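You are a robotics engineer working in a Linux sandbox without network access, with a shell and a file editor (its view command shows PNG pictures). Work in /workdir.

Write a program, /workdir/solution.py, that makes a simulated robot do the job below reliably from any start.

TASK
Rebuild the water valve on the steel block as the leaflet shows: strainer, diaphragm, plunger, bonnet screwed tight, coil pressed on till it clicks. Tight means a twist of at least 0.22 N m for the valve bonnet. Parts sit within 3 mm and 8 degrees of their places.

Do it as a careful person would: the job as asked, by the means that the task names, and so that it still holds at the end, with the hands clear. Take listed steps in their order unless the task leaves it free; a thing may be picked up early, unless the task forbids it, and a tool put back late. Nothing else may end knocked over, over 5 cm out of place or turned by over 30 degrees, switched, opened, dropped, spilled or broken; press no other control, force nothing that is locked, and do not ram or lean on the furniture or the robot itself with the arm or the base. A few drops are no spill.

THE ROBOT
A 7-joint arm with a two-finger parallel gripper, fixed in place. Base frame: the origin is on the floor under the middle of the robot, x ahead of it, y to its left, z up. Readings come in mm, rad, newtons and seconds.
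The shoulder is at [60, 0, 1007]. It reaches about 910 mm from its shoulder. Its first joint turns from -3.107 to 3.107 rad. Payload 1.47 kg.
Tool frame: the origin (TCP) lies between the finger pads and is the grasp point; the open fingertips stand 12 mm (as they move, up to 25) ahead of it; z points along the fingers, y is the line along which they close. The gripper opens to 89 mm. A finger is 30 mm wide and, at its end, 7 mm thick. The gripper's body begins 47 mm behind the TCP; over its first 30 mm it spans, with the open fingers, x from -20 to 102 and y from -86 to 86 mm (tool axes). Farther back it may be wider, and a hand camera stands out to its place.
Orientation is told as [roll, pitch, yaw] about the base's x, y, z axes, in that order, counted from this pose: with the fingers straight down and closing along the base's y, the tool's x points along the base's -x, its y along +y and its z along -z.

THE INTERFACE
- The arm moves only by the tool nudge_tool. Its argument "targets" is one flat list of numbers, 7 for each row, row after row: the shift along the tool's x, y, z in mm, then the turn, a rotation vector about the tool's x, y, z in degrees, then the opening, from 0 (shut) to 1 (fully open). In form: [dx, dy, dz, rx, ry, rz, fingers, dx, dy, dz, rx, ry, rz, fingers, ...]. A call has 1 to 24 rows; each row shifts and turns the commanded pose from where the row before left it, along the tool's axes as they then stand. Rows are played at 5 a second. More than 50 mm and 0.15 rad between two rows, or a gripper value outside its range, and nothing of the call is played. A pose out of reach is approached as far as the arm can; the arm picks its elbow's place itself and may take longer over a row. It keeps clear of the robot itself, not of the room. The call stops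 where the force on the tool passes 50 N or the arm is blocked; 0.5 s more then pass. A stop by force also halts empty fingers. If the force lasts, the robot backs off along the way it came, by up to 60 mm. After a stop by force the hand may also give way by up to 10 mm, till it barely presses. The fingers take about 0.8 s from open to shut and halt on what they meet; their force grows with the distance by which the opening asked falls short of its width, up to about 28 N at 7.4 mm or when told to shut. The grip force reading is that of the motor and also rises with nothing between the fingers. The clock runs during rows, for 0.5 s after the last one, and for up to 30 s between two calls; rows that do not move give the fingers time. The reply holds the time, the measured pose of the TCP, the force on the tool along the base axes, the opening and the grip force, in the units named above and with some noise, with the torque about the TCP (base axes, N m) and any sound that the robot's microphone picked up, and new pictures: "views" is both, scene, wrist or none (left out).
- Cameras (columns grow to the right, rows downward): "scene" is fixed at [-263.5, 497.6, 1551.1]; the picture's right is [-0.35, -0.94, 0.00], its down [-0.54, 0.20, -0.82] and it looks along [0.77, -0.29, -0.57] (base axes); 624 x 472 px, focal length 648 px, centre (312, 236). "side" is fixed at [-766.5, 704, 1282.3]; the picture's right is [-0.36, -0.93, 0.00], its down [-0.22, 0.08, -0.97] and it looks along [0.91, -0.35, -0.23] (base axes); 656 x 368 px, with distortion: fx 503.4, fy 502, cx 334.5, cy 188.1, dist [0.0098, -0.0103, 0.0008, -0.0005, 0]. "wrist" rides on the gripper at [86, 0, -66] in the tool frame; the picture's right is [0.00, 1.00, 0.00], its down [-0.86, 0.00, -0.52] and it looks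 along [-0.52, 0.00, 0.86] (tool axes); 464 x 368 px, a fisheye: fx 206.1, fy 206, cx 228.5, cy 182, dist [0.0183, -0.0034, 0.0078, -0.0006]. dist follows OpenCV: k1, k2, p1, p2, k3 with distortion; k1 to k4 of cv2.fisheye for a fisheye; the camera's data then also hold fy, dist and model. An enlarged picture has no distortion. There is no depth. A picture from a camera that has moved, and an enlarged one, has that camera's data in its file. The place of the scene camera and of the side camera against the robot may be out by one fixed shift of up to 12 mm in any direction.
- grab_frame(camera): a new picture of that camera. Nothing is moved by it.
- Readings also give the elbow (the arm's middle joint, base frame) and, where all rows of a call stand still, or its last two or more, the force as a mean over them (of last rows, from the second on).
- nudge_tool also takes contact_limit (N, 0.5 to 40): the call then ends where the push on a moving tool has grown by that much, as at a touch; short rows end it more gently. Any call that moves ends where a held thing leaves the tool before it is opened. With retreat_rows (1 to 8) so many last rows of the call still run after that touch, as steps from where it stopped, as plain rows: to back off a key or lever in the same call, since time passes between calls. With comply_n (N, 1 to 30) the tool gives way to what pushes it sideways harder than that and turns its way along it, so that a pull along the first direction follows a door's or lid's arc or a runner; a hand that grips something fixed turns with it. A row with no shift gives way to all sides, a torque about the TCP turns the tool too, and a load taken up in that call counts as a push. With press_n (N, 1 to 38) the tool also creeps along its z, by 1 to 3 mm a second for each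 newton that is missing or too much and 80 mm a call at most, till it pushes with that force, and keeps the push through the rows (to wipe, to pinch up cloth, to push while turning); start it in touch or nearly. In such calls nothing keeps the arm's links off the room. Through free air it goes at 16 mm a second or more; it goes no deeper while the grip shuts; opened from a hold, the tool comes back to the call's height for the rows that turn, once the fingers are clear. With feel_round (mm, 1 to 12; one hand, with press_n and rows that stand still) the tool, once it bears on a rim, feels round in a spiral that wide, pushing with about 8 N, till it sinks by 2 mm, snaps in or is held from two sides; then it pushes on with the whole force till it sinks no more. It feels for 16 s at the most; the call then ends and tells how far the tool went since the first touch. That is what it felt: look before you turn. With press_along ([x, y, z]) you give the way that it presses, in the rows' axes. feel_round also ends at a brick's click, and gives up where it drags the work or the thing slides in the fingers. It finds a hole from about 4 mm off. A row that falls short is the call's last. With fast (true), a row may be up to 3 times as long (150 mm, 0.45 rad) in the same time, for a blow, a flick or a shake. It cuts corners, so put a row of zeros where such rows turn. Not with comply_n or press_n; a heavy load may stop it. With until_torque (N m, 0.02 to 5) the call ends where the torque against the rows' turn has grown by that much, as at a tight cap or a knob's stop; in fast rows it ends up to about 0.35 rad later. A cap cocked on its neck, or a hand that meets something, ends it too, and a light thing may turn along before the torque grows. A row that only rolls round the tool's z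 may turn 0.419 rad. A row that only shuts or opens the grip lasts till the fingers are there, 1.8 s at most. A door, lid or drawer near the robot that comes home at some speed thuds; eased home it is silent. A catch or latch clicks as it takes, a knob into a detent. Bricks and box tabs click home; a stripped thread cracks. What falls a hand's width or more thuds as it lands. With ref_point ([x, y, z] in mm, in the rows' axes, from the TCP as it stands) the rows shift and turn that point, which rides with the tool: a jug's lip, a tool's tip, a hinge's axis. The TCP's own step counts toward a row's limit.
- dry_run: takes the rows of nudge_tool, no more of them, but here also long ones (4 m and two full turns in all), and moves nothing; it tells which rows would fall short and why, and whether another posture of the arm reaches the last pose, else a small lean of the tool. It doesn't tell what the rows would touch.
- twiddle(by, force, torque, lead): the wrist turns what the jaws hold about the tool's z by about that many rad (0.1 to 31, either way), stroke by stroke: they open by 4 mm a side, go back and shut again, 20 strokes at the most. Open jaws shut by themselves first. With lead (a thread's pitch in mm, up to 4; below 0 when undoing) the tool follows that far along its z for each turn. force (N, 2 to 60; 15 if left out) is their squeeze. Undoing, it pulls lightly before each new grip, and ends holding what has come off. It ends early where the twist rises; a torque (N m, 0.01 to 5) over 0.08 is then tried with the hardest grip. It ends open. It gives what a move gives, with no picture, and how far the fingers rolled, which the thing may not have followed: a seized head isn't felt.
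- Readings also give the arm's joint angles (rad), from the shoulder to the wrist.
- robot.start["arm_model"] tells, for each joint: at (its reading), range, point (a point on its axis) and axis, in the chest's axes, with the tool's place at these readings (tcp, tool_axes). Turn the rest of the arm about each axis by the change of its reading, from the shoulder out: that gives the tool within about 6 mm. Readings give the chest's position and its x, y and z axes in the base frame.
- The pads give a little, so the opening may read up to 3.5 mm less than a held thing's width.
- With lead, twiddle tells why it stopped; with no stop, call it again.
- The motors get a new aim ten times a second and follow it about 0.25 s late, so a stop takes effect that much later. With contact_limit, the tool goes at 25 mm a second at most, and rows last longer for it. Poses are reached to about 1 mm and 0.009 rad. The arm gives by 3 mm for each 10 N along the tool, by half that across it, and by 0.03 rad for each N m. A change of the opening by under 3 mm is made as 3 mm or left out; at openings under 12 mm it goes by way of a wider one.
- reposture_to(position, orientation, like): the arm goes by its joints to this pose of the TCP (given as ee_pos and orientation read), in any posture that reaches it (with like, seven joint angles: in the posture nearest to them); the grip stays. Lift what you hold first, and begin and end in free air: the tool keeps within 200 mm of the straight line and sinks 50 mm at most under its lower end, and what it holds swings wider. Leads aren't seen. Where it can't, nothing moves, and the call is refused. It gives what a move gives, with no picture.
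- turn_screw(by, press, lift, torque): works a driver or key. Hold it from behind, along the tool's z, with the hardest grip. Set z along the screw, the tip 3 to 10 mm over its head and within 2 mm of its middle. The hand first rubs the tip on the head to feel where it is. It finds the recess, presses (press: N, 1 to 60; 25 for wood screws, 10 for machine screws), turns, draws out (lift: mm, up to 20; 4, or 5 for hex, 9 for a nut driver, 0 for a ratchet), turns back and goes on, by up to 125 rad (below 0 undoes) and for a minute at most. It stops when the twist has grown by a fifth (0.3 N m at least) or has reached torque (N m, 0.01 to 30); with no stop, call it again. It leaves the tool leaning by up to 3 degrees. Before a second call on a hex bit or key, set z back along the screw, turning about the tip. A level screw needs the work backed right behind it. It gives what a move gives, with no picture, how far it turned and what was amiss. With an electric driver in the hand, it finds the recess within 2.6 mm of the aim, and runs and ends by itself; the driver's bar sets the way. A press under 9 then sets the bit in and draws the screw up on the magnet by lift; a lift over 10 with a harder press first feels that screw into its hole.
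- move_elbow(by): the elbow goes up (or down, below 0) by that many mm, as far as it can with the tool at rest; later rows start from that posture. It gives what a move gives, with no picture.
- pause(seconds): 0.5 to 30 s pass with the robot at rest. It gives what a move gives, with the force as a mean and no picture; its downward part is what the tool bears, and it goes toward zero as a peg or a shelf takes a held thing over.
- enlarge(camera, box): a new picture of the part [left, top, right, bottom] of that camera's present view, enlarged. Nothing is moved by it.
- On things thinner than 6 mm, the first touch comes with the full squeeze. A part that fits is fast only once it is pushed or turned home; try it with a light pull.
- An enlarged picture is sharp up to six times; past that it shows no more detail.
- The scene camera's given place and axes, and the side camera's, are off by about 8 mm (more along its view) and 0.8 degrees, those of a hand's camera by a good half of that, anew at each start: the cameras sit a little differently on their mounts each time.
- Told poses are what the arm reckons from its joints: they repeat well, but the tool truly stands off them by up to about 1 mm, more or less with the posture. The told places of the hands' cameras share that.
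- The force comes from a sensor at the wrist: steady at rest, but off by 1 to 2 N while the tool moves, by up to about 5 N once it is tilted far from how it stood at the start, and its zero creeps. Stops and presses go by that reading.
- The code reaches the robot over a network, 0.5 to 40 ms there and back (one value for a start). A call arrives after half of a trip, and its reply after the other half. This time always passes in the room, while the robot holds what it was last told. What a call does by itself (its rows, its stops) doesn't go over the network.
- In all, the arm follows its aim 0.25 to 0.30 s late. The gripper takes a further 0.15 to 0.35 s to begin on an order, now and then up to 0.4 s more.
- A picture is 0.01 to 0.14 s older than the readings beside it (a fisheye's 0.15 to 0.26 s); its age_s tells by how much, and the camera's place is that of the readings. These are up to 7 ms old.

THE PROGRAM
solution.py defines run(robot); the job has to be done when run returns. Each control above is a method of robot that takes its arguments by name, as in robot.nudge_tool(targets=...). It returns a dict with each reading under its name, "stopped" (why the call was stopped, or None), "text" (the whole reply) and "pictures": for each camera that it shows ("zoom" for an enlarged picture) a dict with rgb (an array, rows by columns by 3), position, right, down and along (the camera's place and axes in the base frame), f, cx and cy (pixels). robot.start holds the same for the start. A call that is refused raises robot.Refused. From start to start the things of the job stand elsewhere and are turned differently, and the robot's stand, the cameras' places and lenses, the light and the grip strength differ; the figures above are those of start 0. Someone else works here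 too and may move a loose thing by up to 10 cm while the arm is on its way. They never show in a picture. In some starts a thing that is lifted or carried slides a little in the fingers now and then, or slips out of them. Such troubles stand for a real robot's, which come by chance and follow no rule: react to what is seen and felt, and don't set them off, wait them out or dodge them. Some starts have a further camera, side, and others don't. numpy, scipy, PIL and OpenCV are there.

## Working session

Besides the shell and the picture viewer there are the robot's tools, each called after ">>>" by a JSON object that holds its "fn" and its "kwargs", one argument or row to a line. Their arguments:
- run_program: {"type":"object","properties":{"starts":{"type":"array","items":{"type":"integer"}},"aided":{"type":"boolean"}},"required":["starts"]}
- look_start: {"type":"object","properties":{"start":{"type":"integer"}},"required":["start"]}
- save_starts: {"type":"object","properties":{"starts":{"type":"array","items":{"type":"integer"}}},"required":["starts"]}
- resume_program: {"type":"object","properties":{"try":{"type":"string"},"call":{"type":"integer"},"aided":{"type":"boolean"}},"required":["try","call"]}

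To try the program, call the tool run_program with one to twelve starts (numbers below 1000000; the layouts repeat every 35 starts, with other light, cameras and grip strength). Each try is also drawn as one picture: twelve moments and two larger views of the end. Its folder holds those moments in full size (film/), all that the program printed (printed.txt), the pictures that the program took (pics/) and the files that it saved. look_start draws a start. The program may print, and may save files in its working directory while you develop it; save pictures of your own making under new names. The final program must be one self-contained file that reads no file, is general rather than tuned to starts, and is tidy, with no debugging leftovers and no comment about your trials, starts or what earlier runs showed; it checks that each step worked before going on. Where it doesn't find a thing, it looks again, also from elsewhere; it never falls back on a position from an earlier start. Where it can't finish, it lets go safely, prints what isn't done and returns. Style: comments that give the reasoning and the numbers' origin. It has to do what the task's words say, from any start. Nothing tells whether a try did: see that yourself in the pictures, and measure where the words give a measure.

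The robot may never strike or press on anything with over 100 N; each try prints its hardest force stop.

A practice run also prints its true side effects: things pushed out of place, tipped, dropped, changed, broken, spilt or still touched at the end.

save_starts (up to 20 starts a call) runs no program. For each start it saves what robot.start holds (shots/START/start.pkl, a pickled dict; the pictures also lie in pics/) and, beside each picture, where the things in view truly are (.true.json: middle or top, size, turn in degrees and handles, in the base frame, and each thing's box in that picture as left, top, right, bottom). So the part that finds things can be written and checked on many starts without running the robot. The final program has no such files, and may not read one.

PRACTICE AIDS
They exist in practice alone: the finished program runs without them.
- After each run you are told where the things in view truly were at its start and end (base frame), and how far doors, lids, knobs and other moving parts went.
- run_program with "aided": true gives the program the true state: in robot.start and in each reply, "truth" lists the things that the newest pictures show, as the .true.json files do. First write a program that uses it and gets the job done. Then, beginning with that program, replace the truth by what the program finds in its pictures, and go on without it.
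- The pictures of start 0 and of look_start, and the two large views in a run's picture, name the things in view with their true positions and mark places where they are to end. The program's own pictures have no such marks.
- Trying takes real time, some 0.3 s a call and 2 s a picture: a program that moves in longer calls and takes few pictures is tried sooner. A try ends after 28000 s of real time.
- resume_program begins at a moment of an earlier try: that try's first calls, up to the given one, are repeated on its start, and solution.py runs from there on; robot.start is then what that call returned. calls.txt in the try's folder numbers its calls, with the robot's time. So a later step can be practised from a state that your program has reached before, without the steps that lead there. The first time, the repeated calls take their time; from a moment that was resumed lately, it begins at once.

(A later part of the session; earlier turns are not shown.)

```bash
cd /workdir && cat src/3_*.py
```

```text
# ---------------------------------------------------------------- pictures

EDGE_BINS = 8


class View:
    """A picture with its camera.

    mend is the hand camera's mounting error, shared by all its views and filled in by the
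    calibration; fingers are what stood in the way when the picture was taken.
    """

    def __init__(self, picture, mend=np.eye(4), fingers=None):
        self.rgb, self.mend, self.fingers = picture["rgb"], mend, [fingers] if fingers else []
        u, _, vt = np.linalg.svd(np.array([picture["right"], picture["down"], picture["along"]], float).T)
        self.told = pose_of(picture["position"], u @ vt)
        self.focal = np.array([picture["f"], picture.get("fy", picture["f"])])
        self.centre = np.array([picture["cx"], picture["cy"]]) - 0.5  # told from the pixel's corner
        self.fisheye = np.array(picture["dist"]) if picture.get("model") == "fisheye" else None
        self.size = np.array(self.rgb.shape[1::-1])
        smooth = cv2.GaussianBlur(self.rgb.astype(np.float32), (0, 0), 0.8)
        self.slopes = [cv2.Sobel(smooth, -1, dx, 1 - dx, scale=1 / 8) for dx in (1, 0)]
        self.steepness = np.sqrt((self.slopes[0] ** 2 + self.slopes[1] ** 2).sum(2))
        self.grain = max(float(np.percentile(self.steepness, 35)), 0.6)  # most of a picture is blank

    @property
    def camera(self):
        return self.told @ self.mend

    @property
    def eye(self):
        return self.camera[:3, 3]

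    def bend(self, angle):
        return 1 + np.polyval(np.r_[self.fisheye[::-1], 0], angle ** 2)

    def project(self, points, camera=None):
        seen = carry(inv(self.camera if camera is None else camera), points)
        if self.fisheye is None:
            return seen[..., :2] / np.maximum(seen[..., 2:], 1.0) * self.focal + self.centre
        aside = norm(seen[..., :2], axis=-1, keepdims=True) + 1e-9
        angle = np.arctan2(aside, seen[..., 2:])
        return seen[..., :2] / aside * angle * self.bend(angle) * self.focal + self.centre

    def rays(self, pixels):
        flat = (np.asarray(pixels, float) - self.centre) / self.focal
        aside = norm(flat, axis=-1, keepdims=True) + 1e-9
        angle = np.arctan(aside) if self.fisheye is None else aside / self.bend(aside / self.bend(aside))
        return np.concatenate([flat / aside * np.sin(angle), np.cos(angle)], -1) @ self.camera[:3, :3].T

    def on_level(self, pixels, height):
        rays = self.rays(pixels)
        return self.eye + rays * (height - self.eye[2]) / np.minimum(rays[..., 2:], -0.05)

    def inside(self, pixels, margin=3):
        return ((pixels >= margin) & (pixels < self.size - 1 - margin)).all(-1)

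    def scale(self, point):
        """Pixels to the mm around a point."""
        pixels = self.project(np.array([point, point + self.camera[:3, 0]]))
        return norm(pixels[1] - pixels[0])

    def traced(self, thing, pose, others=()):
        """A thing's visible edge points (own frame), their pixels, and the edges' normals there."""
        edges = thing.outline(pose, self.eye, [*others, *self.fingers])
        pixels = self.project(carry(pose, edges[:, :3]))
        along = unit(self.project(carry(pose, edges[:, :3] + 0.1 * edges[:, 3:])) - pixels)
        return edges[:, :3], pixels, along[:, ::-1] * (1, -1)

    def slope(self, pixels, ways):
        """The colour's steepness at rows of pixels, each row along its own way."""
        pixels = pixels.astype(np.float32)
        gx, gy = [cv2.remap(s, pixels, None, cv2.INTER_CUBIC) for s in self.slopes]
        return norm(gx * ways[:, None, :1] + gy * ways[:, None, 1:], axis=2)

    def edge_maps(self, slack):
        """For each of EDGE_BINS directions: how well an edge of it shows within slack pixels, 0 to 1.

        Part of the mean over all directions is taken off, or clutter would match everything.
        """
        strength = np.minimum(self.steepness / (8 * self.grain), 1) * (self.steepness > 2.5 * self.grain)
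        kernel = cv2.getStructuringElement(cv2.MORPH_ELLIPSE, (2 * int(slack) + 1,) * 2)
        maps = []
        for angle in circle(EDGE_BINS) / 2:
            share = norm(self.slopes[0] * np.cos(angle) + self.slopes[1] * np.sin(angle), axis=2)
            share /= self.steepness + 1e-6
            maps.append(cv2.dilate((strength * share ** 8).astype(np.float32), kernel))
        maps = np.array([cv2.GaussianBlur(m, (0, 0), 0.3 + slack / 3) for m in maps])
        return maps - 0.5 * maps.mean(0)

    def colour(self, name):
        """Where the picture has this colour, once its bright greys (the table) are made white."""
        rgb = cv2.GaussianBlur(self.rgb.astype(np.float32), (0, 0), 0.7) + 4
        light = rgb.mean(2)
        greys = (np.ptp(rgb, axis=2) < 0.3 * light) & (light > 30)
        bright = greys & (light >= np.percentile(light[greys], 70)) if greys.any() else light > 0
        r, g, b = np.moveaxis(rgb / np.median(rgb[bright], axis=0), 2, 0)
        return {"wood": (b < 0.68 * r) & (g > 0.5 * r) & (g < 0.88 * r) & (b < 0.9 * g) & (r > 0.2),
                "red": (g < 0.48 * r) & (b < 0.52 * r) & (r > 0.2),
                "blue": (r < 0.55 * b) & (g < 0.85 * b) & (b > 0.25),
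                "black": np.maximum(np.maximum(r, g), b) < 0.33,
                "white": np.minimum(np.minimum(r, g), b) > 0.6}[name]


def search(view, thing, stances, cells, reach, step, others=(), plane=np.eye(3)):
    """Tries a thing at every grid point within reach of each cell, in each stance.

    The grid is level, or spanned by the first two rows of plane. Returns (score, pose) for the
    best try of each cell, the best first. What shows of the thing is worked out once a cell,
    as it hardly changes within one.
    """
    if not len(cells):
        return []
    maps = view.edge_maps(max(1.0, 0.6 * step * view.scale(np.mean(cells, axis=0))))
    offsets, found = grid(reach, step) @ plane, []
    for cell in cells:
        tries = []
        for stance in stances:
            pose = shift(*cell) @ stance
            points, _, normals = view.traced(thing, pose, others)
            if len(points) < 20:
                continue
            some = np.linspace(0, len(points) - 1, min(len(points), 90)).astype(int)
            bins = np.round(np.arctan2(normals[some, 1], normals[some, 0]) * EDGE_BINS / np.pi).astype(int)
            pixels = view.project(carry(pose, points[some]) + offsets[:, None])
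            u, v = np.moveaxis(np.clip(np.round(pixels), 0, view.size - 1).astype(int), 2, 0)
            scores = (maps[bins % EDGE_BINS, v, u] * view.inside(pixels)).mean(1)
            tries.append((scores.max(), shift(*offsets[scores.argmax()]) @ pose))
        found += sorted(tries, key=lambda entry: -entry[0])[:1]
    return sorted(found, key=lambda entry: -entry[0])


class Match:
    """The picture's edges that lie nearest to a thing's, within reach pixels."""

    def __init__(self, view, thing, pose, reach, others=()):
        points, pixels, normals = view.traced(thing, pose, others)
        shown = view.inside(pixels)
        self.view, self.points, self.pixels, self.normals = view, points[shown], pixels[shown], normals[shown]
        self.sought = self.normals
        if not shown.any():
            return
        steps = np.arange(-np.ceil(reach) - 0.5, np.ceil(reach) + 0.6, 0.5)
        probes = self.pixels[:, None] + self.normals[:, None] * steps[:, None]
        across, along = view.slope(probes, self.normals), view.slope(probes, self.normals[:, ::-1] * (1, -1))
        here = across[:, 1:-1]
        peaks = (here > across[:, :-2]) & (here >= across[:, 2:])
        peaks &= (here > 2.5 * view.grain) & (here > 1.8 * along[:, 1:-1])
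        worth = peaks * np.sqrt(here) * np.exp(-(steps[1:-1] / reach) ** 2)
        rows, best = np.arange(len(worth)), worth.argmax(1) + 1
        before, top, after = (across[rows, best + k] for k in (-1, 0, 1))
        offsets = steps[best] + 0.25 * (before - after) / np.minimum(before - 2 * top + after, -1e-6)
        hit = worth.max(1) > 0
        self.pixels = (self.pixels + self.normals * offsets[:, None])[hit]
        self.points, self.normals = self.points[hit], self.normals[hit]

    def misses(self, pose, camera_change=np.eye(4)):
        pixels = self.view.project(carry(pose, self.points), self.view.camera @ camera_change)
        return ((pixels - self.pixels) * self.normals).sum(1)


def adjust(misses, doubt, start, noise):
    """Robust least squares for a few unknowns, each expected within its doubt of zero."""
    values = np.array(start, float)
    for _ in range(4):
        now = misses(values)
        slopes = np.array([misses(values + 1e-3 * d) - now for d in np.diag(doubt)]).T * 1e3
        # Neighbouring edge samples err together, so four of them count as one.
        weights = 0.25 / (noise ** 2 + now ** 2)
        normal = slopes.T @ (slopes * weights[:, None]) + np.eye(len(values))
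        values -= doubt * np.linalg.solve(normal, slopes.T @ (weights * now) + values / doubt)
    return values


def fit(views, thing, guess, doubt, reach, others=(), about=None):
    """Fits a thing's edges, which lie within reach mm of the guess.

    doubt tells how far the guess may be out along and round the axes of the frame `about`
    (the thing's own if left out). Returns the pose and the share of its edges that show there.
    """
    about = guess if about is None else about
    doubt, inner = np.maximum(doubt, 1e-4), inv(about) @ guess
    scales = [view.scale(guess[:3, 3]) for view in views]

    def posed(six):
        return about @ nudged(six) @ inner

    six = np.zeros(6)
    for mm in *np.geomspace(reach, 0.35, 5), 0.35:
        reaches = [max(1.5, mm * scale) for scale in scales]
        matches = [Match(view, thing, posed(six), px, others) for view, px in zip(views, reaches)]
        if sum(len(match.points) for match in matches) < 12:
            return guess, 0.0
        six = adjust(lambda v: np.concatenate([m.misses(posed(v)) for m in matches]), doubt, six,
                     max(0.5, np.mean(reaches) / 3))
    # The share is that of the direction in which it is lowest: one long straight edge proves nothing.
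    found = np.vstack([m.normals[np.abs(m.misses(posed(six))) < max(0.8, 0.3 * scale)]
                       for m, scale in zip(matches, scales)])
    sought = np.vstack([match.sought for match in matches])
    shares = np.linalg.eigvals(np.linalg.solve(sought.T @ sought + 2 * np.eye(2), found.T @ found))
    return posed(six), shares.real.min()


def crossing(eyes, points):
    """The point nearest to the lines of sight from each eye through its point."""
    across = [np.eye(3) - np.outer(way, way) for way in unit(np.subtract(points, eyes))]
    return np.linalg.solve(sum(across), sum(a @ eye for a, eye in zip(across, eyes)))


def find_board(view, height=None):
    """The board's pose from its wooden outline, or None. Its known size tells its height if that is not given."""
    wood = cv2.morphologyEx(view.colour("wood").astype(np.uint8), cv2.MORPH_OPEN, np.ones((2, 2)))
    wood = cv2.morphologyEx(wood, cv2.MORPH_CLOSE, np.ones((3, 3)))
    best, least = None, 0.15
    for contour in cv2.findContours(wood, cv2.RETR_EXTERNAL, cv2.CHAIN_APPROX_NONE)[0]:
        pixels = contour[:, 0].astype(float)
        if cv2.contourArea(contour) < 600 or not view.inside(pixels, 1).all():
            continue
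        level = view.eye[2] - 500 if height is None else height + BOARD_RIM - 3
        outline = view.on_level(pixels, level)[:, :2].astype(np.float32)
        middle, sides, angle = cv2.minAreaRect(outline)
        ratios = np.sort(sides)[::-1] / BOARD_SIZE
        top = np.r_[middle, level]
        if height is None:
            top, ratios = view.eye + (top - view.eye) / ratios.mean(), ratios / ratios.mean()
        # A wrong shape, ragged corners and a hollow outline all count against a patch.
        area = sides[0] * sides[1]
        fault = np.abs(ratios - 1).max() + 0.6 * (1 - cv2.contourArea(cv2.convexHull(outline)) / area)
        fault += 0.2 * (1 - cv2.contourArea(outline) / area)
        if fault < least:
            yaw = (angle + 90 * (sides[0] < sides[1])) * DEG
            best, least = shift(*top - (BOARD_RIM - 3) * UP) @ turn(z=yaw), fault
    return best


def patches(view, pixels):
    """The 9 x 9 grey values round each of the rows of pixels, scaled so that a dot product tells likeness."""
    spots = pixels.astype(np.float32)[:, :, None] + grid(4.5, 1)[:, :2].astype(np.float32)
    grey = cv2.remap(view.rgb.mean(2, dtype=np.float32), spots.reshape(len(spots), -1, 2), None, cv2.INTER_LINEAR)
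    grey = grey.reshape(spots.shape[:3])
    return unit(grey - grey.mean(2, keepdims=True))


def stereo_points(first, second):
    """Corners of the first view, each placed along its ray where the second view clearly shows it too."""
    corners = cv2.goodFeaturesToTrack(cv2.cvtColor(first.rgb, cv2.COLOR_RGB2GRAY), 1200, 0.01, 3)
    nearness, points = np.linspace(1 / 2000, 1 / 80, 170), [np.zeros((0, 3))]  # steps of half a pixel
    for here in np.array_split(corners, len(corners) // 100 + 1) if corners is not None else []:
        tries = first.eye + first.rays(here) / nearness[:, None]
        likeness = (patches(first, here) * patches(second, second.project(tries))).sum(2)
        rows, best = np.arange(len(here)), likeness[:, 1:-1].argmax(1) + 1
        before, top, after = (likeness[rows, best + k] for k in (-1, 0, 1))
        rival = np.where(np.abs(np.arange(len(nearness)) - best[:, None]) > 4, likeness, 0).max(1)
        best = best + 0.5 * np.clip((before - after) / np.minimum(before - 2 * top + after, -1e-6), -1, 1)
        depth = 1 / np.interp(best, np.arange(len(nearness)), nearness)
        points.append((first.eye + first.rays(here[:, 0]) * depth[:, None])[(top > 0.88) & (1 - rival > 2.5 * (1 - top))])
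    points = np.vstack(points)
    return points[~np.any([f.hides(points, view.eye) for view in (first, second) for f in view.fingers], axis=0)]


def leaning_sheet(points, table, eye):
    """The leaflet as a thick slab behind the plane that most of the raised corners share, or None."""
    random, best = np.random.default_rng(0), np.zeros(len(points), bool)
    high = points[:, 2] > table + 75  # lower ones may belong to the valve or its parts
    for _ in range(300 * (high.sum() >= 12)):
        a, b, c = random.choice(points[high], 3, replace=False)
        normal = unit(np.cross(b - a, c - a))
        near = np.abs((points - a) @ normal) < 5
        # Its stand leans it at about 60 degrees.
        if 0.3 < abs(normal[2]) < 0.7 and near.sum() + near[high].sum() > best.sum() + best[high].sum():
            best = near
    if best.sum() < 25 or best[high].sum() < 12:
        return None
    middle = points[best].mean(0)
    normal = np.linalg.svd(points[best] - middle, full_matrices=False)[2][2]
    normal *= np.sign(normal[2])
    level = unit(np.cross(UP, normal))
    slope = np.cross(normal, level)
    pose = pose_of(middle - slope * (middle[2] - table) / slope[2], np.c_[level, slope, normal])
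    along = carry(inv(pose), points[best])[:, 0]
    along = along[np.abs(along - np.median(along)) < 400]
    # It is an A3 sheet whose print ends within 20 mm of its edges. An end close to the camera was
    # seen whole; at a far end the rest of the 420 mm may be hidden. 130 mm behind it take in its stand.
    ends = np.array([along.min(), along.max()])
    seen = np.abs(ends - carry(inv(pose), eye)[0]) < 150
    ends += np.where(seen & ~seen[::-1], 20, max(20, 400 - np.ptp(ends))) * (-1, 1)
    return Thing("leaflet", [Box(ends, (0, 310), (-130, 3))], pose=pose)
```

```bash
cd /workdir && cat src/4_*.py src/5_*.py
```

```text
# ---------------------------------------------------------------- the arm

class Joints:
    """The arm's own model, to know beforehand where its joints and links would go."""

    def __init__(self, start):
        model = start["arm_model"]
        self.chest = pose_of(start["chest position"], np.array(start["chest axes"], float).T)
        self.at, self.limits = np.array(model["at"]), np.array(model["range"])
        self.points, self.axes = np.array(model["point"], float), unit(np.array(model["axis"], float))
        self.tool = pose_of(model["tcp"], np.array(model["tool_axes"], float).T)
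        self.shoulder = carry(self.chest, self.points[0])
        self.span = norm(self.points[3] - self.points[1]) + norm(self.points[5] - self.points[3])

    def forward(self, angles):
        pose, points, axes = self.chest, [], []
        for point, axis, change in zip(self.points, self.axes, angles - self.at):
            points.append(carry(pose, point))
            axes.append(pose[:3, :3] @ axis)
            step = turn(*axis * change)
            step[:3, 3] = point - step[:3, :3] @ point
            pose = pose @ step
        return pose @ self.tool, np.array(points), np.array(axes)

    def solve(self, angles, goal):
        """The angles and joint places that give this pose with the least change, or None.

        Straight, the arm is neither exact nor stiff, so the last 3 mm of its span stay unused.
        """
        for _ in range(25):
            tool, points, axes = self.forward(angles)
            # A turn counts as the way that it makes at 250 mm, the hand's length.
            error = np.r_[goal[:3, 3] - tool[:3, 3], 250 * cv2.Rodrigues(goal[:3, :3] @ tool[:3, :3].T)[0][:, 0]]
            if norm(error) < 1:
                return (angles, points) if norm(points[5] - points[1]) < self.span - 3 else None
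            slopes = np.c_[np.cross(axes, tool[:3, 3] - points), 250 * axes].T
            change = slopes.T @ np.linalg.solve(slopes @ slopes.T + 25 * np.eye(6), error)
            angles = angles + change * min(1, 0.5 / np.abs(change).max())
        return None

    def allowed(self, angles, spare=0.0):
        """Clear of the joints' ends, and of a straight wrist, through which joints 5 and 7 would spin."""
        within = np.abs(angles - self.limits.mean(1)) < np.ptp(self.limits, axis=1) / 2 - 0.15 - spare
        return within.all() and angles[5] > 0.2 + spare


def split(pose):
    """A tool pose as its yaw and the tilt (a rotation vector in the base's axes) that follows the yaw."""
    x, y, z, w = Rotation.from_matrix(pose[:3, :3] @ FINGERS_DOWN).as_quat()
    yaw = 2 * np.arctan2(z, w)
    return yaw, rotvec(pose @ inv(tool_pose((0, 0, 0), yaw)))


def tool_pose(position, yaw, tilt=(0, 0, 0)):
    return shift(*position) @ turn(*tilt) @ turn(z=yaw) @ pose_of((0, 0, 0), FINGERS_DOWN)


def between(start, goal, step=35.0, swing=0.14, long_way=False):
    """Poses along the straight line to the goal, at most step mm and swing rad apart."""
    (yaw, tilt), (last_yaw, last_tilt) = split(start), split(goal)
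    way, spin = goal[:3, 3] - start[:3, 3], wrap(last_yaw - yaw)
    spin -= 2 * np.pi * np.sign(spin) * long_way
    count = int(max(norm(way) / step, (abs(spin) + norm(last_tilt - tilt)) / swing)) + 1
    return [tool_pose(start[:3, 3] + t * way, yaw + t * spin, tilt + t * (last_tilt - tilt))
            for t in np.arange(1, count + 1) / count]


class Arm:
    """The robot's controls in terms of poses."""

    def __init__(self, robot):
        self.robot, self.joints = robot, Joints(robot.start)
        self.mend, self.heard, self.dropped = np.eye(4), "", False
        self.read(robot.start)
        self.lens = View(robot.start["pictures"]["wrist"])
        self.mount = inv(self.tool) @ self.lens.told
        self.aim, self.opening = self.tool, min(self.width, FULL_OPENING)

    def read(self, reply):
        axes = Rotation.from_euler("xyz", reply["orientation"]).as_matrix() @ FINGERS_DOWN
        self.tool, self.angles = pose_of(reply["ee_pos"], axes), np.array(reply["joint angles"])
        self.width, self.torque = reply["width"], np.array(reply["ft_torque"])
        self.heard += str(reply.get("heard") or "")
        self.dropped |= "left the tool" in (reply["stopped"] or "")
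        return reply["stopped"]

    def play(self, poses, **limits):
        """Goes through the poses. Returns why the arm stopped early, or None."""
        for first in range(0, len(poses), 24):
            rows = []
            for pose in poses[first:first + 24]:
                # The robot rounds each row's shift to 0.1 mm; what that leaves out goes into the next row.
                step = inv(self.aim) @ pose
                shifts, turns = np.round(step[:3, 3], 1), np.round(rotvec(step) / DEG, 2)
                self.aim = self.aim @ nudged([*shifts, *turns * DEG])
                rows += [*shifts, *turns, self.opening / FULL_OPENING]
            stopped = self.read(self.robot.nudge_tool(targets=[float(x) for x in rows], **limits))
            if stopped:
                self.aim = self.tool
                return stopped
        return None

    def move(self, poses):
        """A move through free air that ends at rest, so that readings and pictures agree."""
        stopped = self.play(poses + poses[-1:] * 2)
        if stopped:
            raise Upset(f"the move was stopped ({stopped})")
        # Rows count from the robot's own aim. Beyond its usual error, that aim is not where ours is.
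        gap = inv(self.aim) @ self.tool
        if norm(gap[:3, 3]) > 1.5 or norm(rotvec(gap)) > 0.012:
            self.aim = self.tool

    def feel(self, *goals, force, step=2.0):
        """Creeps through the goals till the push has grown by force. Returns whether it did."""
        poses = [pose for a, b in zip((self.aim, *goals), goals) for pose in between(a, b, step)]
        stopped = self.play(poses, contact_limit=force)
        if stopped and "as much as was asked" not in stopped:
            raise Upset(f"the move was stopped ({stopped})")
        return bool(stopped)

    def raise_elbow(self):
        """Loops of the hand let the elbow drift sideways, and joints 1 and 3 towards their ends."""
        if abs(self.angles[2]) > 0.45 and abs(self.angles[1]) > 0.25:
            with suppress(self.robot.Refused):
                self.read(self.robot.move_elbow(by=250))
            self.move([self.aim])

    def back_off(self, distance):
        """Draws the hand back along the fingers, as far of the distance as the arm reaches."""
        poses = between(self.aim, self.aim @ shift(z=-distance), 6)
        self.move([self.aim] + [pose for pose in poses if self.joints.solve(self.angles, pose)])

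    def corrected(self, goal):
        """The aim that brings the tool, as it now stands off its aim, to the goal."""
        return shift(*self.aim[:3, 3] - self.tool[:3, 3]) @ goal

    def set_opening(self, opening):
        self.opening = float(np.clip(opening, 0, FULL_OPENING))
        self.play([self.aim])

    def view(self, picture):
        return View(picture, self.mend, Thing("fingers", finger_boxes(self.width) + HAND_BOXES[:1], pose=self.tool))

    def look(self):
        return self.view(self.robot.grab_frame(camera="wrist")["pictures"]["wrist"])

    def zoom(self, point, radius):
        """An enlarged picture of what lies within radius of the point."""
        camera = self.tool @ self.mount @ self.mend
        middle = self.lens.project(np.asarray(point), camera)
        half = np.clip(self.lens.focal[0] * radius / norm(point - camera[:3, 3]), 24, 125)
        middle = np.clip(middle, half, self.lens.size - half)
        box = [int(x) for x in (*middle - half, *middle + half)]
        return self.view(self.robot.enlarge(camera="wrist", box=box)["pictures"]["zoom"])


# ---------------------------------------------------------------- the bench

OVERVIEW = 335.0  # TCP over the table at which the fingertips clear a standing A3 leaflet
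SURE = 0.55  # share of its edges that must show for a thing to count as found: chance gives up to a third
SEEN = 0.42  # the share for a thing that is partly hidden, or whose shiny walls drown its edges


class Bench:
    """What stands where, how it is found, and how the hand gets about without touching it."""

    def __init__(self, robot):
        self.robot, self.arm = robot, Arm(robot)
        self.body, self.board, self.parts = valve_body(), parts_board(), valve_parts()
        self.table = self.leaflet = self.clutter = self.lost_at = None
        self.fitted, self.valve_lost = [], False  # the parts that sit in the valve; whether it has gone
        # The part in the fingers, and its pose in the tool's frame: now, and when it was gripped or last slid.
        self.held = self.in_hand = self.as_gripped = self.held_width = self.taken_from = None

    # Getting about

    def things(self, *but):
        everything = [self.body, self.board, self.leaflet, *self.parts]
        return [thing for thing in everything if thing and thing.pose is not None and thing not in but]

    def screens(self, *but):
        """The things that may hide another's edges, and whose places are known well enough to say where."""
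        return self.things(self.board, self.leaflet, *but)

    def distance(self, points, *but):
        """From each point to the nearest thing; what is held does not count."""
        gaps = [points[..., 2] - self.table] + [thing.distance(points) for thing in self.things(self.held, *but)]
        if self.clutter is not None:
            gaps.append(self.clutter.query(points, distance_upper_bound=150)[0] - 25)
        return np.min(gaps, axis=0)

    def clearance(self, poses, opening, *but, load=np.zeros((0, 3))):
        """The hand's least distance from everything at each pose, with a load given in the tool's frame."""
        skin = np.vstack([hand_skin(opening), load])
        return self.distance(np.array([carry(pose, skin) for pose in poses]), *but).min(1)

    def links_clear(self, places):
        """Forearm and wrist are 70 mm thick at most, counted from the line through their joints."""
        forearm = places[3] + np.linspace(0, 1, 8)[:, None] * (places[5] - places[3])
        return self.distance(forearm).min() > 70 and self.distance(places[6:]).min() > 50

    def reachable(self, pose, planned=False):
        """Whether the arm can hold a pose, whichever way the wrist rolls there.

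        By the time a planned pose is needed the elbow will have moved, so it must leave some to spare.
        """
        further = shift(*5 * planned * unit(pose[:3, 3] - self.arm.joints.shoulder))
        solved = self.arm.joints.solve(self.arm.angles, further @ pose)
        if solved is None or not self.links_clear(solved[1]):
            return False
        return self.arm.joints.allowed(np.r_[solved[0][:6], wrap(solved[0][6])], 0.4 * planned)

    def drawn_in(self, pose):
        """The pose, brought nearer to the robot as far as it must be to be reached."""
        inward = unit((self.arm.joints.shoulder - pose[:3, 3]) * (1, 1, 0))
        for mm in range(0, 200, 15):
            if self.arm.joints.solve(self.arm.angles, shift(*inward * mm) @ pose):
                return shift(*inward * (mm + 10 * (mm > 0))) @ pose
        return pose

    def passable(self, poses):
        angles, joints = self.arm.angles, self.arm.joints
        free = False  # the arm may start close to a joint's end, but must not go back there
        for pose in poses:
            solved = joints.solve(angles, pose)
            if solved is None or not self.links_clear(solved[1]) or free and not joints.allowed(solved[0]):
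                return False
            angles, free = solved[0], joints.allowed(solved[0])
        return free

    def load(self):
        return carry(self.in_hand, self.held.skin) if self.held else np.zeros((0, 3))

    def headroom(self, pose):
        """How far the hand and its load are above the tallest of the things that may be pushed into their way."""
        tops = [self.table + part.height + BOARD_FLOOR for part in self.parts if part is not self.held]
        tops += [carry(part.pose, part.skin)[:, 2].max() for part in self.fitted]
        return carry(pose, np.vstack([hand_skin(self.arm.width), self.load()]))[:, 2].min() - max(tops)

    def route(self, goal, opening):
        """The legs of the lowest clear way to the goal (up, across, down), or None. Low, as a part may drop."""
        start, load = self.arm.aim, self.load()
        here, there = self.clearance([start, goal], opening, load=load)
        if there < 2 or not self.reachable(goal):
            return None
        margin, rooms = min(15, here - 1, there - 1), (self.headroom(start), self.headroom(goal))
        levels = [5, 20, max(*rooms, 35), 70, 130, OVERVIEW - 95]
        if norm((goal - start)[:2, 3]) < 20 and norm(rotvec(inv(start) @ goal)) < 0.4:
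            levels.insert(0, min(rooms))  # a small correction needs no climb
        for level in levels:
            raised = [self.drawn_in(shift(z=level - room) @ pose) if level > room + 0.5 else pose
                      for pose, room in zip((start, goal), rooms)]
            stops = [start, *raised, goal]
            for long_way in False, True:
                legs = [between(stops[i], stops[i + 1], long_way=long_way and i == 1) for i in range(3)]
                fine = [between(stops[i], stops[i + 1], 12, 0.1, long_way and i == 1) for i in range(3)]
                if self.passable(sum(legs, [])):
                    if self.clearance(sum(fine, []), opening, load=load).min() > margin:
                        return legs
                    break
        return None

    def travel(self, goal):
        """Goes to the goal. Returns False, unmoved, if there is no clear way."""
        arm, legs = self.arm, self.route(goal, self.arm.width)
        if legs is None:
            return False
        for leg in legs:
            step = inv(arm.aim) @ leg[-1]
            # Going down among things, it feels its way. A big turn would upset the force's reading.
            if self.headroom(leg[-1]) < min(30, self.headroom(arm.aim) - 1) and norm(rotvec(step)) < 0.4:
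                if arm.feel(*leg, force=8, step=5):
                    raise Upset("the hand met something on its way down")
                arm.move(leg[-1:])
            elif norm(step[:3, 3]) > 0.1 or norm(rotvec(step)) > 0.001:
                arm.move(leg)
        if self.headroom(goal) > 0 and not self.held:
            arm.raise_elbow()
        return True

    def viewpoint(self, point, distance, roll, lean=0.0, aside=0.0):
        """A tool pose that shows the point clear of the fingers.

        roll is about the last joint's angle. The tool leans so as to point away from the robot,
        which gains reach, or aside of that way.
        """
        outward = heading(point - self.arm.joints.shoulder)
        tilt = carry(turn(z=outward + aside), np.array([0, -lean, 0]))
        pose = tool_pose((0, 0, 0), outward - np.pi - roll, tilt)
        # The picture is free from 20 degrees behind the tool's z to the fingers at 40: aim at the middle.
        seen = CAMERA_AT + distance * np.array([-np.sin(10 * DEG), 0, np.cos(10 * DEG)])
        return self.drawn_in(shift(*point - carry(pose, seen)) @ pose)

    def go_look(self, point, distance, roll, lean=0.0):
        """Goes to a viewpoint. Returns False, unmoved, if there is no clear way."""
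        asides = (0, 1, -1) if lean else (0,)
        return any(self.travel(self.viewpoint(point, distance, roll, lean, aside)) for aside in asides)

    def rolls(self):
        """Rolls of the wrist to look with: the present one first, then ever more different ones."""
        now = np.clip(self.arm.angles[6], -2.5, 2.5)
        return [now] + sorted(np.linspace(-2.4, 2.4, 5), key=lambda roll: abs(abs(roll - now) - 1.8))

    # Finding the board, the block and the leaflet

    def locate_board(self):
        """From the start's pictures, else from a sweep of the hand round the robot."""
        arm, pictures = self.arm, self.robot.start["pictures"]
        views = [View(pictures[name]) for name in ("wrist", "scene", "side") if name in pictures]
        shoulder = arm.joints.shoulder
        first = heading(arm.tool[:3, 3] - shoulder)
        height = max(arm.tool[2, 3], shoulder[2]) + 90
        for swing in 0, 0.5, 1.0, 0.4, -0.2, -0.7, -1.2, None:
            for view in views:
                self.board.pose = find_board(view)
                if self.board.pose is not None and norm(self.board.pose[:3, 3] - shoulder) < 1000:
                    self.table = self.board.pose[2, 3]
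                    return
            if swing is not None:
                arm.move(between(arm.aim, shift(z=height - arm.aim[2, 3]) @ arm.aim))
                place = np.r_[carry(turn(z=first + swing), np.array([420, 0, 0]))[:2] + shoulder[:2], height]
                roll = np.clip(arm.angles[6], -1.8, 1.8)
                arm.move(between(arm.aim, tool_pose(place, first + swing - np.pi - roll)))
                views = [arm.look(), View(self.robot.grab_frame(camera="scene")["pictures"]["scene"])]
        raise GiveUp("the parts board is nowhere to be seen")

    def overview(self, point):
        """Two stereo pairs, facing opposite ways, from high over the point."""
        arm, pairs = self.arm, []
        rise = self.table + OVERVIEW - arm.aim[2, 3]
        if rise > 0 and self.leaflet is None:
            arm.move(between(arm.aim, self.drawn_in(shift(z=rise) @ arm.aim)))
        for roll in sorted((-np.pi / 2, np.pi / 2), key=lambda r: abs(r - arm.angles[6])):
            pose = self.viewpoint(np.r_[point[:2], self.table], 400, roll)
            if self.travel(self.drawn_in(shift(z=self.table + OVERVIEW - pose[2, 3]) @ pose)):
                first = arm.look()
                inward = unit((arm.joints.shoulder - arm.aim[:3, 3]) * (1, 1, 0))
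                arm.move(between(arm.aim, shift(*35 * inward) @ arm.aim))
                pairs.append((first, arm.look()))
        return pairs

    def map_obstacles(self, pairs):
        """Whatever stands taller than the valve's own things is to be kept clear of."""
        points = np.vstack([np.zeros((0, 3))] + [stereo_points(*pair) for pair in pairs])
        points = points[(points[:, 2] > self.table + 20) & (points[:, 2] < self.table + OVERVIEW - 60)]
        for thing in self.body, self.board:
            if thing.pose is not None:
                aside = norm((points - thing.pose[:3, 3])[:, :2], axis=1)
                points = points[(thing.distance(points) > 25) & (aside > 90)]
        self.leaflet = leaning_sheet(points, self.table, self.board.pose[:3, 3])
        points = points[points[:, 2] > self.table + 75]
        if self.leaflet:
            points = points[self.leaflet.distance(points) > 15]
        if len(points):  # a lone point is a mismatch
            points = points[cKDTree(points).query_ball_point(points, 25, return_length=True) > 4]
        self.clutter = cKDTree(points) if len(points) else None

    def lookouts(self, point):
        """Overviews from over the point, and then from further round it."""
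        for offset in (0, 0), (0, 200), (150, 0), (0, -200), (-150, 0):
            yield self.overview(point[:2] + offset)

    def find_body(self, views):
        """Searches the table for the steel block and checks the best finds from above. Returns its pose or None."""
        stances, found = [turn(z=yaw) for yaw in circle(48)[:24]], []
        for view in views:
            cells = np.r_[view.eye[:2], self.table] + grid(490, 140)
            cells = cells[view.inside(view.project(cells), 20)]
            cells = cells[norm(cells - self.arm.joints.shoulder, axis=1) < 950]
            for _, guess in search(view, self.body, stances, cells, 70, 7)[:3]:
                for flip in 0, np.pi:  # the block alone looks the same both ways round
                    found.append(fit([view], self.body, guess @ turn(z=flip), [8, 8, 12, .01, .01, .08], 8))
        for guess, _ in sorted(found, key=lambda entry: -entry[1])[:4]:
            height = self.arm.tool[2, 3] + 66 - guess[2, 3]
            if self.go_look(guess[:3, 3], height, self.rolls()[0]):
                view = self.arm.zoom(guess[:3, 3], 130)
                pose, share = max((self.refit_body(view, guess @ turn(z=flip)) for flip in (0, np.pi)),
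                                  key=lambda entry: entry[1])
                if share > SURE:
                    return shift(*pose[:3, 3]) @ turn(z=heading(pose[:3, 0]))
        return None

    def refit_body(self, view, guess):
        """The body's pose in one view, from a guess that may be some 20 mm out."""
        stances = [pose_of((0, 0, dz), guess[:3, :3]) @ turn(z=yaw) for dz in (-12, 0, 12) for yaw in (-.04, 0, .04)]
        others = self.screens(self.body, *self.fitted)
        for _, guess in search(view, self.body, stances, [guess[:3, 3]], 27, 3, others):
            return fit([view], self.body, guess, [8, 8, 8, .012, .012, .05], 4, others)
        return guess, 0.0

    def calibrate(self):
        """Finds how the camera really sits on the hand: the block must be in one place from all sides.

        Rolling the wrist shows the camera's place across the tool, leaning it the place along it.
        """
        arm, body, matches = self.arm, self.body, []
        middle = carry(body.pose, np.array([-10, 0, 40]))
        side = np.sign(arm.angles[6]) or 1
        for roll, lean, distance in ((2.3, 0, 210), (1.5, 28, 170), (0.5, 0, 160), (-0.5, 28, 170),
                                     (-1.4, 14, 200), (-2.3, 0, 165)):
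            if self.go_look(middle, distance, side * roll, lean * DEG):
                view = arm.zoom(middle, 80)
                pose, share = self.refit_body(view, body.pose)
                if share < SEEN:
                    raise Upset("the valve is not where it was")
                matches.append(Match(view, body, pose, 1.5))
        if len(matches) < 4:
            raise Upset("there are too few clear views of the valve")

        def misses(values):
            return [match.misses(body.pose @ nudged(values[:6]), nudged(values[6:])) for match in matches]

        # The block lies flat on the table; the mount is good to some 8 mm and half a degree.
        doubt, values = np.array([20, 20, 20, 1e-4, 1e-4, .05, 8, 8, 8, .015, .015, .015]), np.zeros(12)
        for noise in 40, 10, 3, 2:
            values = adjust(lambda v: np.concatenate(misses(v)), doubt, values, noise)
        # The arm's own error leaves up to 1 mm between the views; twice that means that the block was moved.
        if any(np.percentile(np.abs(px), 75) > 2 * m.view.scale(middle) for px, m in zip(misses(values), matches)):
            raise Upset("the views of the valve do not agree")
        body.pose = body.pose @ nudged(values[:6])
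        arm.mend[:] = arm.mend @ nudged(values[6:])
        self.table = self.board.pose[2, 3] = body.pose[2, 3]

    def get_bearings(self):
        self.arm.set_opening(FULL_OPENING)
        self.arm.raise_elbow()
        if self.board.pose is None:
            self.locate_board()
        pairs, self.body.pose = [], None
        for fresh in self.lookouts(self.board.pose[:3, 3]):
            pairs += fresh
            for first, _ in fresh:  # seen from straight above, the board tells the table's height better
                pose = find_board(first)
                if pose is not None and norm(pose[:2, 3] - self.board.pose[:2, 3]) < 150:
                    self.board.pose, self.table = pose, pose[2, 3]
            self.map_obstacles(pairs)
            self.body.pose = self.find_body([first for first, _ in fresh])
            if self.body.pose is not None:
                self.calibrate()
                return self.map_obstacles(pairs)
        raise GiveUp("the valve on its steel block is nowhere to be seen")
```

```bash
cd /workdir && cat src/6_*.py
```

```text
# ---------------------------------------------------------------- finding the parts

def level_frame(pose):
    """The frame of a lying part: z along its axis, y level, x downward."""
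    y = unit(np.cross(UP, pose[:3, 2]))
    return pose_of(pose[:3, 3], np.c_[np.cross(y, pose[:3, 2]), y, pose[:3, 2]])


def is_lying(pose):
    return abs(pose[2, 2]) < 0.8


class Finder(Bench):
    """Finds and measures the parts: loose, in the fingers, and in the valve."""

    def loose(self):
        return [part for part in self.parts if part not in self.fitted and part is not self.held]

    def ground(self, point):
        """The height of what lies under a point: the board's floor, the valve's foot, the block or the table."""
        for thing, slab in (self.board, 0), (self.body, 1), (self.body, 0):
            box, (x, y, _) = thing.solids[slab], carry(inv(thing.pose), point)
            if box.low[0] < x < box.high[0] and box.low[1] < y < box.high[1]:
                return self.table + box.high[2]
        return self.table

    def fit_resting(self, view, part, guess, reach):
        """Fits a part that keeps its stance and its height: that fixes its distance from one camera."""
        others = self.screens(part, self.body)
        if is_lying(guess):
            return fit([view], part, guess, [.5, 3, 3, .15, .04, .3], reach, others, level_frame(guess))
        return fit([view], part, guess, [3, 3, .3, .015, .015, .1], reach, others)

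    def turn_key(self, view, part, pose, others=()):
        """The pose turned about the part's axis to where its tab or terminal shows best.

        Edges are counted, not shared out: a terminal behind the coil shows little, but misses nothing.
        """
        reach = max(1.5, 0.4 * view.scale(pose[:3, 3]))

        def found_less_missed(turned):
            match = Match(view, part.key, turned, reach, others)
            return len(match.points) - 0.5 * (len(match.sought) - len(match.points))

        return max((pose @ spin for spin in part.spins(2)), key=found_less_missed) if part.repeat else pose

    def close_up(self, part, pose):
        return self.arm.zoom(part.middle(pose), part.size + 16)

    def measure(self, part, guess, view=None):
        """A close look at a loose part within 8 mm of the guess. Returns its pose and share."""
        view, middle = view or self.close_up(part, guess), part.middle(guess)
        others = self.screens(part, self.body)
        yaws = (-.2, -.1, 0, .1, .2) if is_lying(guess) else (0,)
        stances = [turn(z=yaw) @ shift(*-middle) @ guess @ spin for yaw in yaws for spin in part.spins(20)]
        tries = [self.fit_resting(view, part, pose, 1.5)
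                 for _, pose in [(0, guess)] + search(view, part, stances, [middle], 8, 1, others)]
        pose, share = max(tries, key=lambda entry: entry[1])
        if share < SURE:  # a part that fell may be propped on something
            propped, better = fit([view], part, pose, [2, 2, 2, .15, .15, .15], 2.5, others, shift(*middle))
            pose, share = (propped, better) if better > SURE + 0.05 else (pose, share)
        if part.repeat:
            pose, share = self.fit_resting(view, part, self.turn_key(view, part, pose, others), 1.0)
        return pose, share

    def check_stance(self, part, views, poses):
        """Height and lean were taken for granted in each view's pose. Two views together tell them."""
        middle = crossing([view.eye for view in views], [part.middle(pose) for pose in poses])
        guess = shift(*middle - part.middle(poses[-1])) @ poses[-1]
        pose, share = fit(views, part, guess, [2, 2, 2, .1, .1, .1], 1.5, self.screens(part, self.body), shift(*middle))
        # The two views are good to about 0.7 mm and 1 degree; it takes three times that to count.
        rise, lean = part.middle(pose)[2] - part.middle(poses[-1])[2], norm(pose[:3, 2] - poses[-1][:3, 2])
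        if share > SEEN and (abs(rise) > 2.1 or lean > 3 * DEG):
            part.pose = pose
            raise Upset(f"the {part.name} does not rest as it seemed to")

    def cells_for(self, part, view, centre):
        """The squares of ground, 35 mm wide, on which the view may show the part."""
        cells = np.r_[centre[:2], self.table] + grid(175, 35)
        cells = cells[view.inside(view.project(cells)) & (norm(cells - self.arm.joints.shoulder, axis=1) < 900)]
        if part.colour:
            side = int(45 * view.scale(centre))
            amount = cv2.boxFilter(view.colour(part.colour).astype(np.float32), -1, (side, side))
            u, v = np.clip(view.project(cells + 15 * UP), 0, view.size - 1).astype(int).T
            cells = cells[amount[v, u] > 0.005]
        return [np.r_[cell[:2], height] for cell in cells
                for height in {self.ground(cell + corner) for corner in grid(35, 35)}]

    def hunt(self, part, view, centre):
        """Searches a wide view for a part in every stance, and checks the best finds close up."""
        cells, others = self.cells_for(part, view, centre), self.screens(part)
        best, most = None, SEEN
        for tip in (0, *part.tips):
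            finds = []
            step = 2.5 if part.size < 25 else 3.5
            for score, pose in search(view, part, part.stances(tip), cells, 17.5, step, others)[:12]:
                skin, middle = carry(pose, part.skin), part.middle(pose)
                stands = abs(skin[:, 2].min() - self.ground(middle)) < 2
                if stands and all(other.distance(skin).min() > -3 for other in others):
                    pose, share = self.fit_resting(view, part, pose, 2.5)
                    doubts = 0.1 * sum(norm(middle - place) < 10 for place in part.mirages)
                    finds.append((score + share - doubts, doubts, pose))
            checked = []
            for worth, doubts, pose in sorted(finds, key=lambda entry: -entry[0]):
                if worth > 0.6 and len(checked) < 3 and all(norm(pose[:3, 3] - place) > 6 for place in checked):
                    checked.append(pose[:3, 3])
                    pose, share = self.measure(part, pose)
                    if share - doubts > most:
                        best, most = pose, share - doubts
                    if most > 0.65:  # no chance match of edges is that good
                        return best
        return best

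    def review(self, view, centre):
        """Checks every loose part that is in plain view, and hunts for the missing ones."""
        for part in self.loose():
            if part.pose is not None and view.inside(view.project(part.middle()), 20):
                shown = view.traced(part, part.pose, self.screens(part))[0]
                if len(shown) > 0.6 * len(part.outline(part.pose, view.eye)):
                    pose, share = self.fit_resting(view, part, part.pose, 1.5)
                    if share < SURE:
                        pose, share = self.measure(part, part.pose)
                    part.pose = pose if share > SEEN else None
        # The plunger's rings would match the bigger parts too, so those are ruled out first.
        for part in sorted(self.loose(), key=lambda part: (not part.colour, -part.size)):
            if part.pose is None:
                part.pose = self.hunt(part, view, centre)

    def track_board(self, view):
        """The outline gives its place, the socket which way round it lies. If that is hidden, as it was."""
        def worth(pose):
            share = fit([view], self.board, pose, [3, 3, .1, 0, 0, 0], 3, self.screens())[1]
            return share + 0.1 * pose[:3, 0] @ self.board.pose[:3, 0]

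        board = find_board(view, self.table)
        if board is not None:
            self.board.pose = max(board, board @ turn(z=np.pi), key=worth)

    def survey(self, part):
        """Looks from more and more places till the part is found."""
        board, body = self.board.pose[:3, 3], self.body.pose[:3, 3]
        last = board if part.pose is None and self.lost_at is None else self.lost_at
        last = np.r_[(part.middle() if part.pose is not None else last)[:2], self.table]
        first = board if norm(last - board) < 130 else last
        wider = [(board + body) / 2 + carry(turn(z=angle), np.array([240, 0, 0])) for angle in circle(6)]
        for count, centre in enumerate([first, first, board, body, (board + body) / 2, *wider]):
            if any(self.go_look(centre, 280, roll) for roll in self.rolls()[count % 2:]):
                view = self.arm.zoom(centre, 185)
                self.track_board(view)
                self.review(view, centre)
            if part.pose is not None and (count or all(other.pose is not None for other in self.loose())):
                return
        raise Upset(f"the {part.name} is nowhere to be seen")

    def track_body(self, radius=80):
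        """Measures the valve afresh in this posture of the arm, whose own small errors then cancel."""
        view, others = self.arm.zoom(self.body.pose[:3, 3] + 30 * UP, radius), self.screens(self.body)
        pose, share = fit([view], self.body, self.body.pose, [1.5, 1.5, .3, 0, 0, .01], 2.5, others)
        if share < SURE:
            moved, better = self.refit_body(view, self.body.pose)
            if better > share + 0.1:
                # Sliding it along the line of sight onto the table takes out what one view cannot tell.
                ray = moved[:3, 3] - view.eye
                moved = shift(*ray * (self.table - moved[2, 3]) / ray[2]) @ moved
                pose, share = fit([view], self.body, moved, [1.5, 1.5, .3, .005, .005, .01], 2.5, others)
        if share < SEEN:
            self.valve_lost = True
            raise Upset("the valve is not where it was")
        self.move_body(pose)

    def refind_body(self):
        for fresh in self.lookouts(self.body.pose[:3, 3]):
            pose = self.find_body([first for first, _ in fresh])
            if pose is not None:
                self.valve_lost = False
                self.move_body(pose)
                return self.track_body(130)
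        raise GiveUp("the valve on its steel block is nowhere to be seen")

    def move_body(self, pose):
        """The block stays flat on the table, and what is fitted goes with it."""
        pose = shift(*pose[:2, 3], self.table) @ turn(z=heading(pose[:3, 0]))
        for part in self.fitted:
            part.pose = pose @ inv(self.body.pose) @ part.pose
        self.body.pose = pose

    def holding(self):
        """Whether the grip is still the one that was taken; a soft part creeps by a few tenths."""
        return not self.arm.dropped and abs(self.arm.width - self.held_width) < 2

    def see_in_hand(self):
        """Measures how the held part sits between the pads.

        One camera tells little along its line of sight. So the part is taken to be as it was gripped,
        unless its picture has clearly changed as it would by sliding down the pads and swinging about y.
        """
        arm, part = self.arm, self.held
        guess = arm.tool @ self.as_gripped
        view = self.close_up(part, guess)
        across = unit(np.cross(arm.tool[:3, 1], -UP))
        down = np.cross(across, arm.tool[:3, 1])
        pads = pose_of(carry(arm.tool, (fingertip(arm.width) - 8) * UP), np.c_[across, arm.tool[:3, 1], down])
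        others, spin = self.screens(part, self.body), 0.05 if part.repeat > np.pi else 0.01
        pose, share = fit([view], part, guess, [.6, 1, .3, .008, .012, spin], 1.5, others, pads)
        plane = np.array([0.15 * across, down, pads[:3, 1]])  # 2 mm up to 18 mm down, and 1.5 mm across
        for swings, doubt in ([0], .012), (range(-28, 29, 4), .05):  # the simpler change first
            stances = [turn(*pads[:3, 1] * swing * DEG) @ shift(*-pads[:3, 3]) @ guess for swing in swings]
            for _, slid in search(view, part, stances, [pads[:3, 3] + 8 * down], 10.5, 1, others, plane):
                slid, better = fit([view], part, slid, [.4, 1, 2, .008, doubt, spin], 1.5, others, pads)
                change = view.project(carry(slid, part.skin)) - view.project(carry(pose, part.skin))
                if better > share + 0.08 and norm(change, axis=1).mean() > view.scale(pads[:3, 3]):
                    pose, share, self.as_gripped = slid, better, inv(arm.tool) @ slid
        if share < 0.3 or not self.holding():
            raise Upset(f"the {part.name} is not as it was in the fingers")
        part.pose, self.in_hand = pose, inv(arm.tool) @ pose

    def seated(self, part, seat):
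        """Whether the part is at this pose in the body's frame, judged from two sides.

        If it is found near there, its pose is kept either way.
        """
        arm, views = self.arm, []
        part.pose = self.body.pose @ seat
        middle = part.middle()
        # One view from above and a slanting one. It takes some 28 degrees between them to tell the height.
        for distance, lean in (170, 0), (150, 30 * DEG):
            poses = [self.viewpoint(middle, distance, roll, lean, aside)
                     for roll in self.rolls() for aside in ((0, 1, -1) if lean else (0,))]
            for view in views:
                poses.sort(key=lambda pose: max(unit(carry(pose, CAMERA_AT) - middle) @ unit(view.eye - middle),
                                                np.cos(28 * DEG)))
            if not any(self.travel(pose) for pose in poses):
                raise Upset(f"there is no clear view of the {part.name}")
            before = self.body.pose
            self.track_body(95)
            for view in views:  # the earlier view keeps its place against the valve
                view.told = self.body.pose @ inv(before) @ view.told
            views.append(arm.zoom(part.middle(self.body.pose @ seat), part.size + 12))
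        home, others = self.body.pose @ seat, self.screens(part)
        guesses = [shift(z=rise) @ self.turn_key(views[0], part, home, others) for rise in (0, 3, 7)]
        tries = [fit(views, part, guess, [2, 2, 2, .06, .06, .1], 2.5, others) for guess in guesses]
        pose, share = max(tries, key=lambda entry: entry[1])
        part.pose, self.lost_at = pose if share > SEEN else None, home[:3, 3]
        off = inv(home) @ pose
        x, y, z = part.middle(off) - part.middle(np.eye(4))
        askew = max(tilt_of(off), abs(wrap(heading(off[:3, 0]), part.repeat)) if part.repeat else 0)
        # Two thirds of the task's 3 mm and 8 degrees; the rest is left for the error of measuring.
        return share > SEEN and np.hypot(x, y) < 2 and -3 < z < 2 and askew < 5.3 * DEG
```

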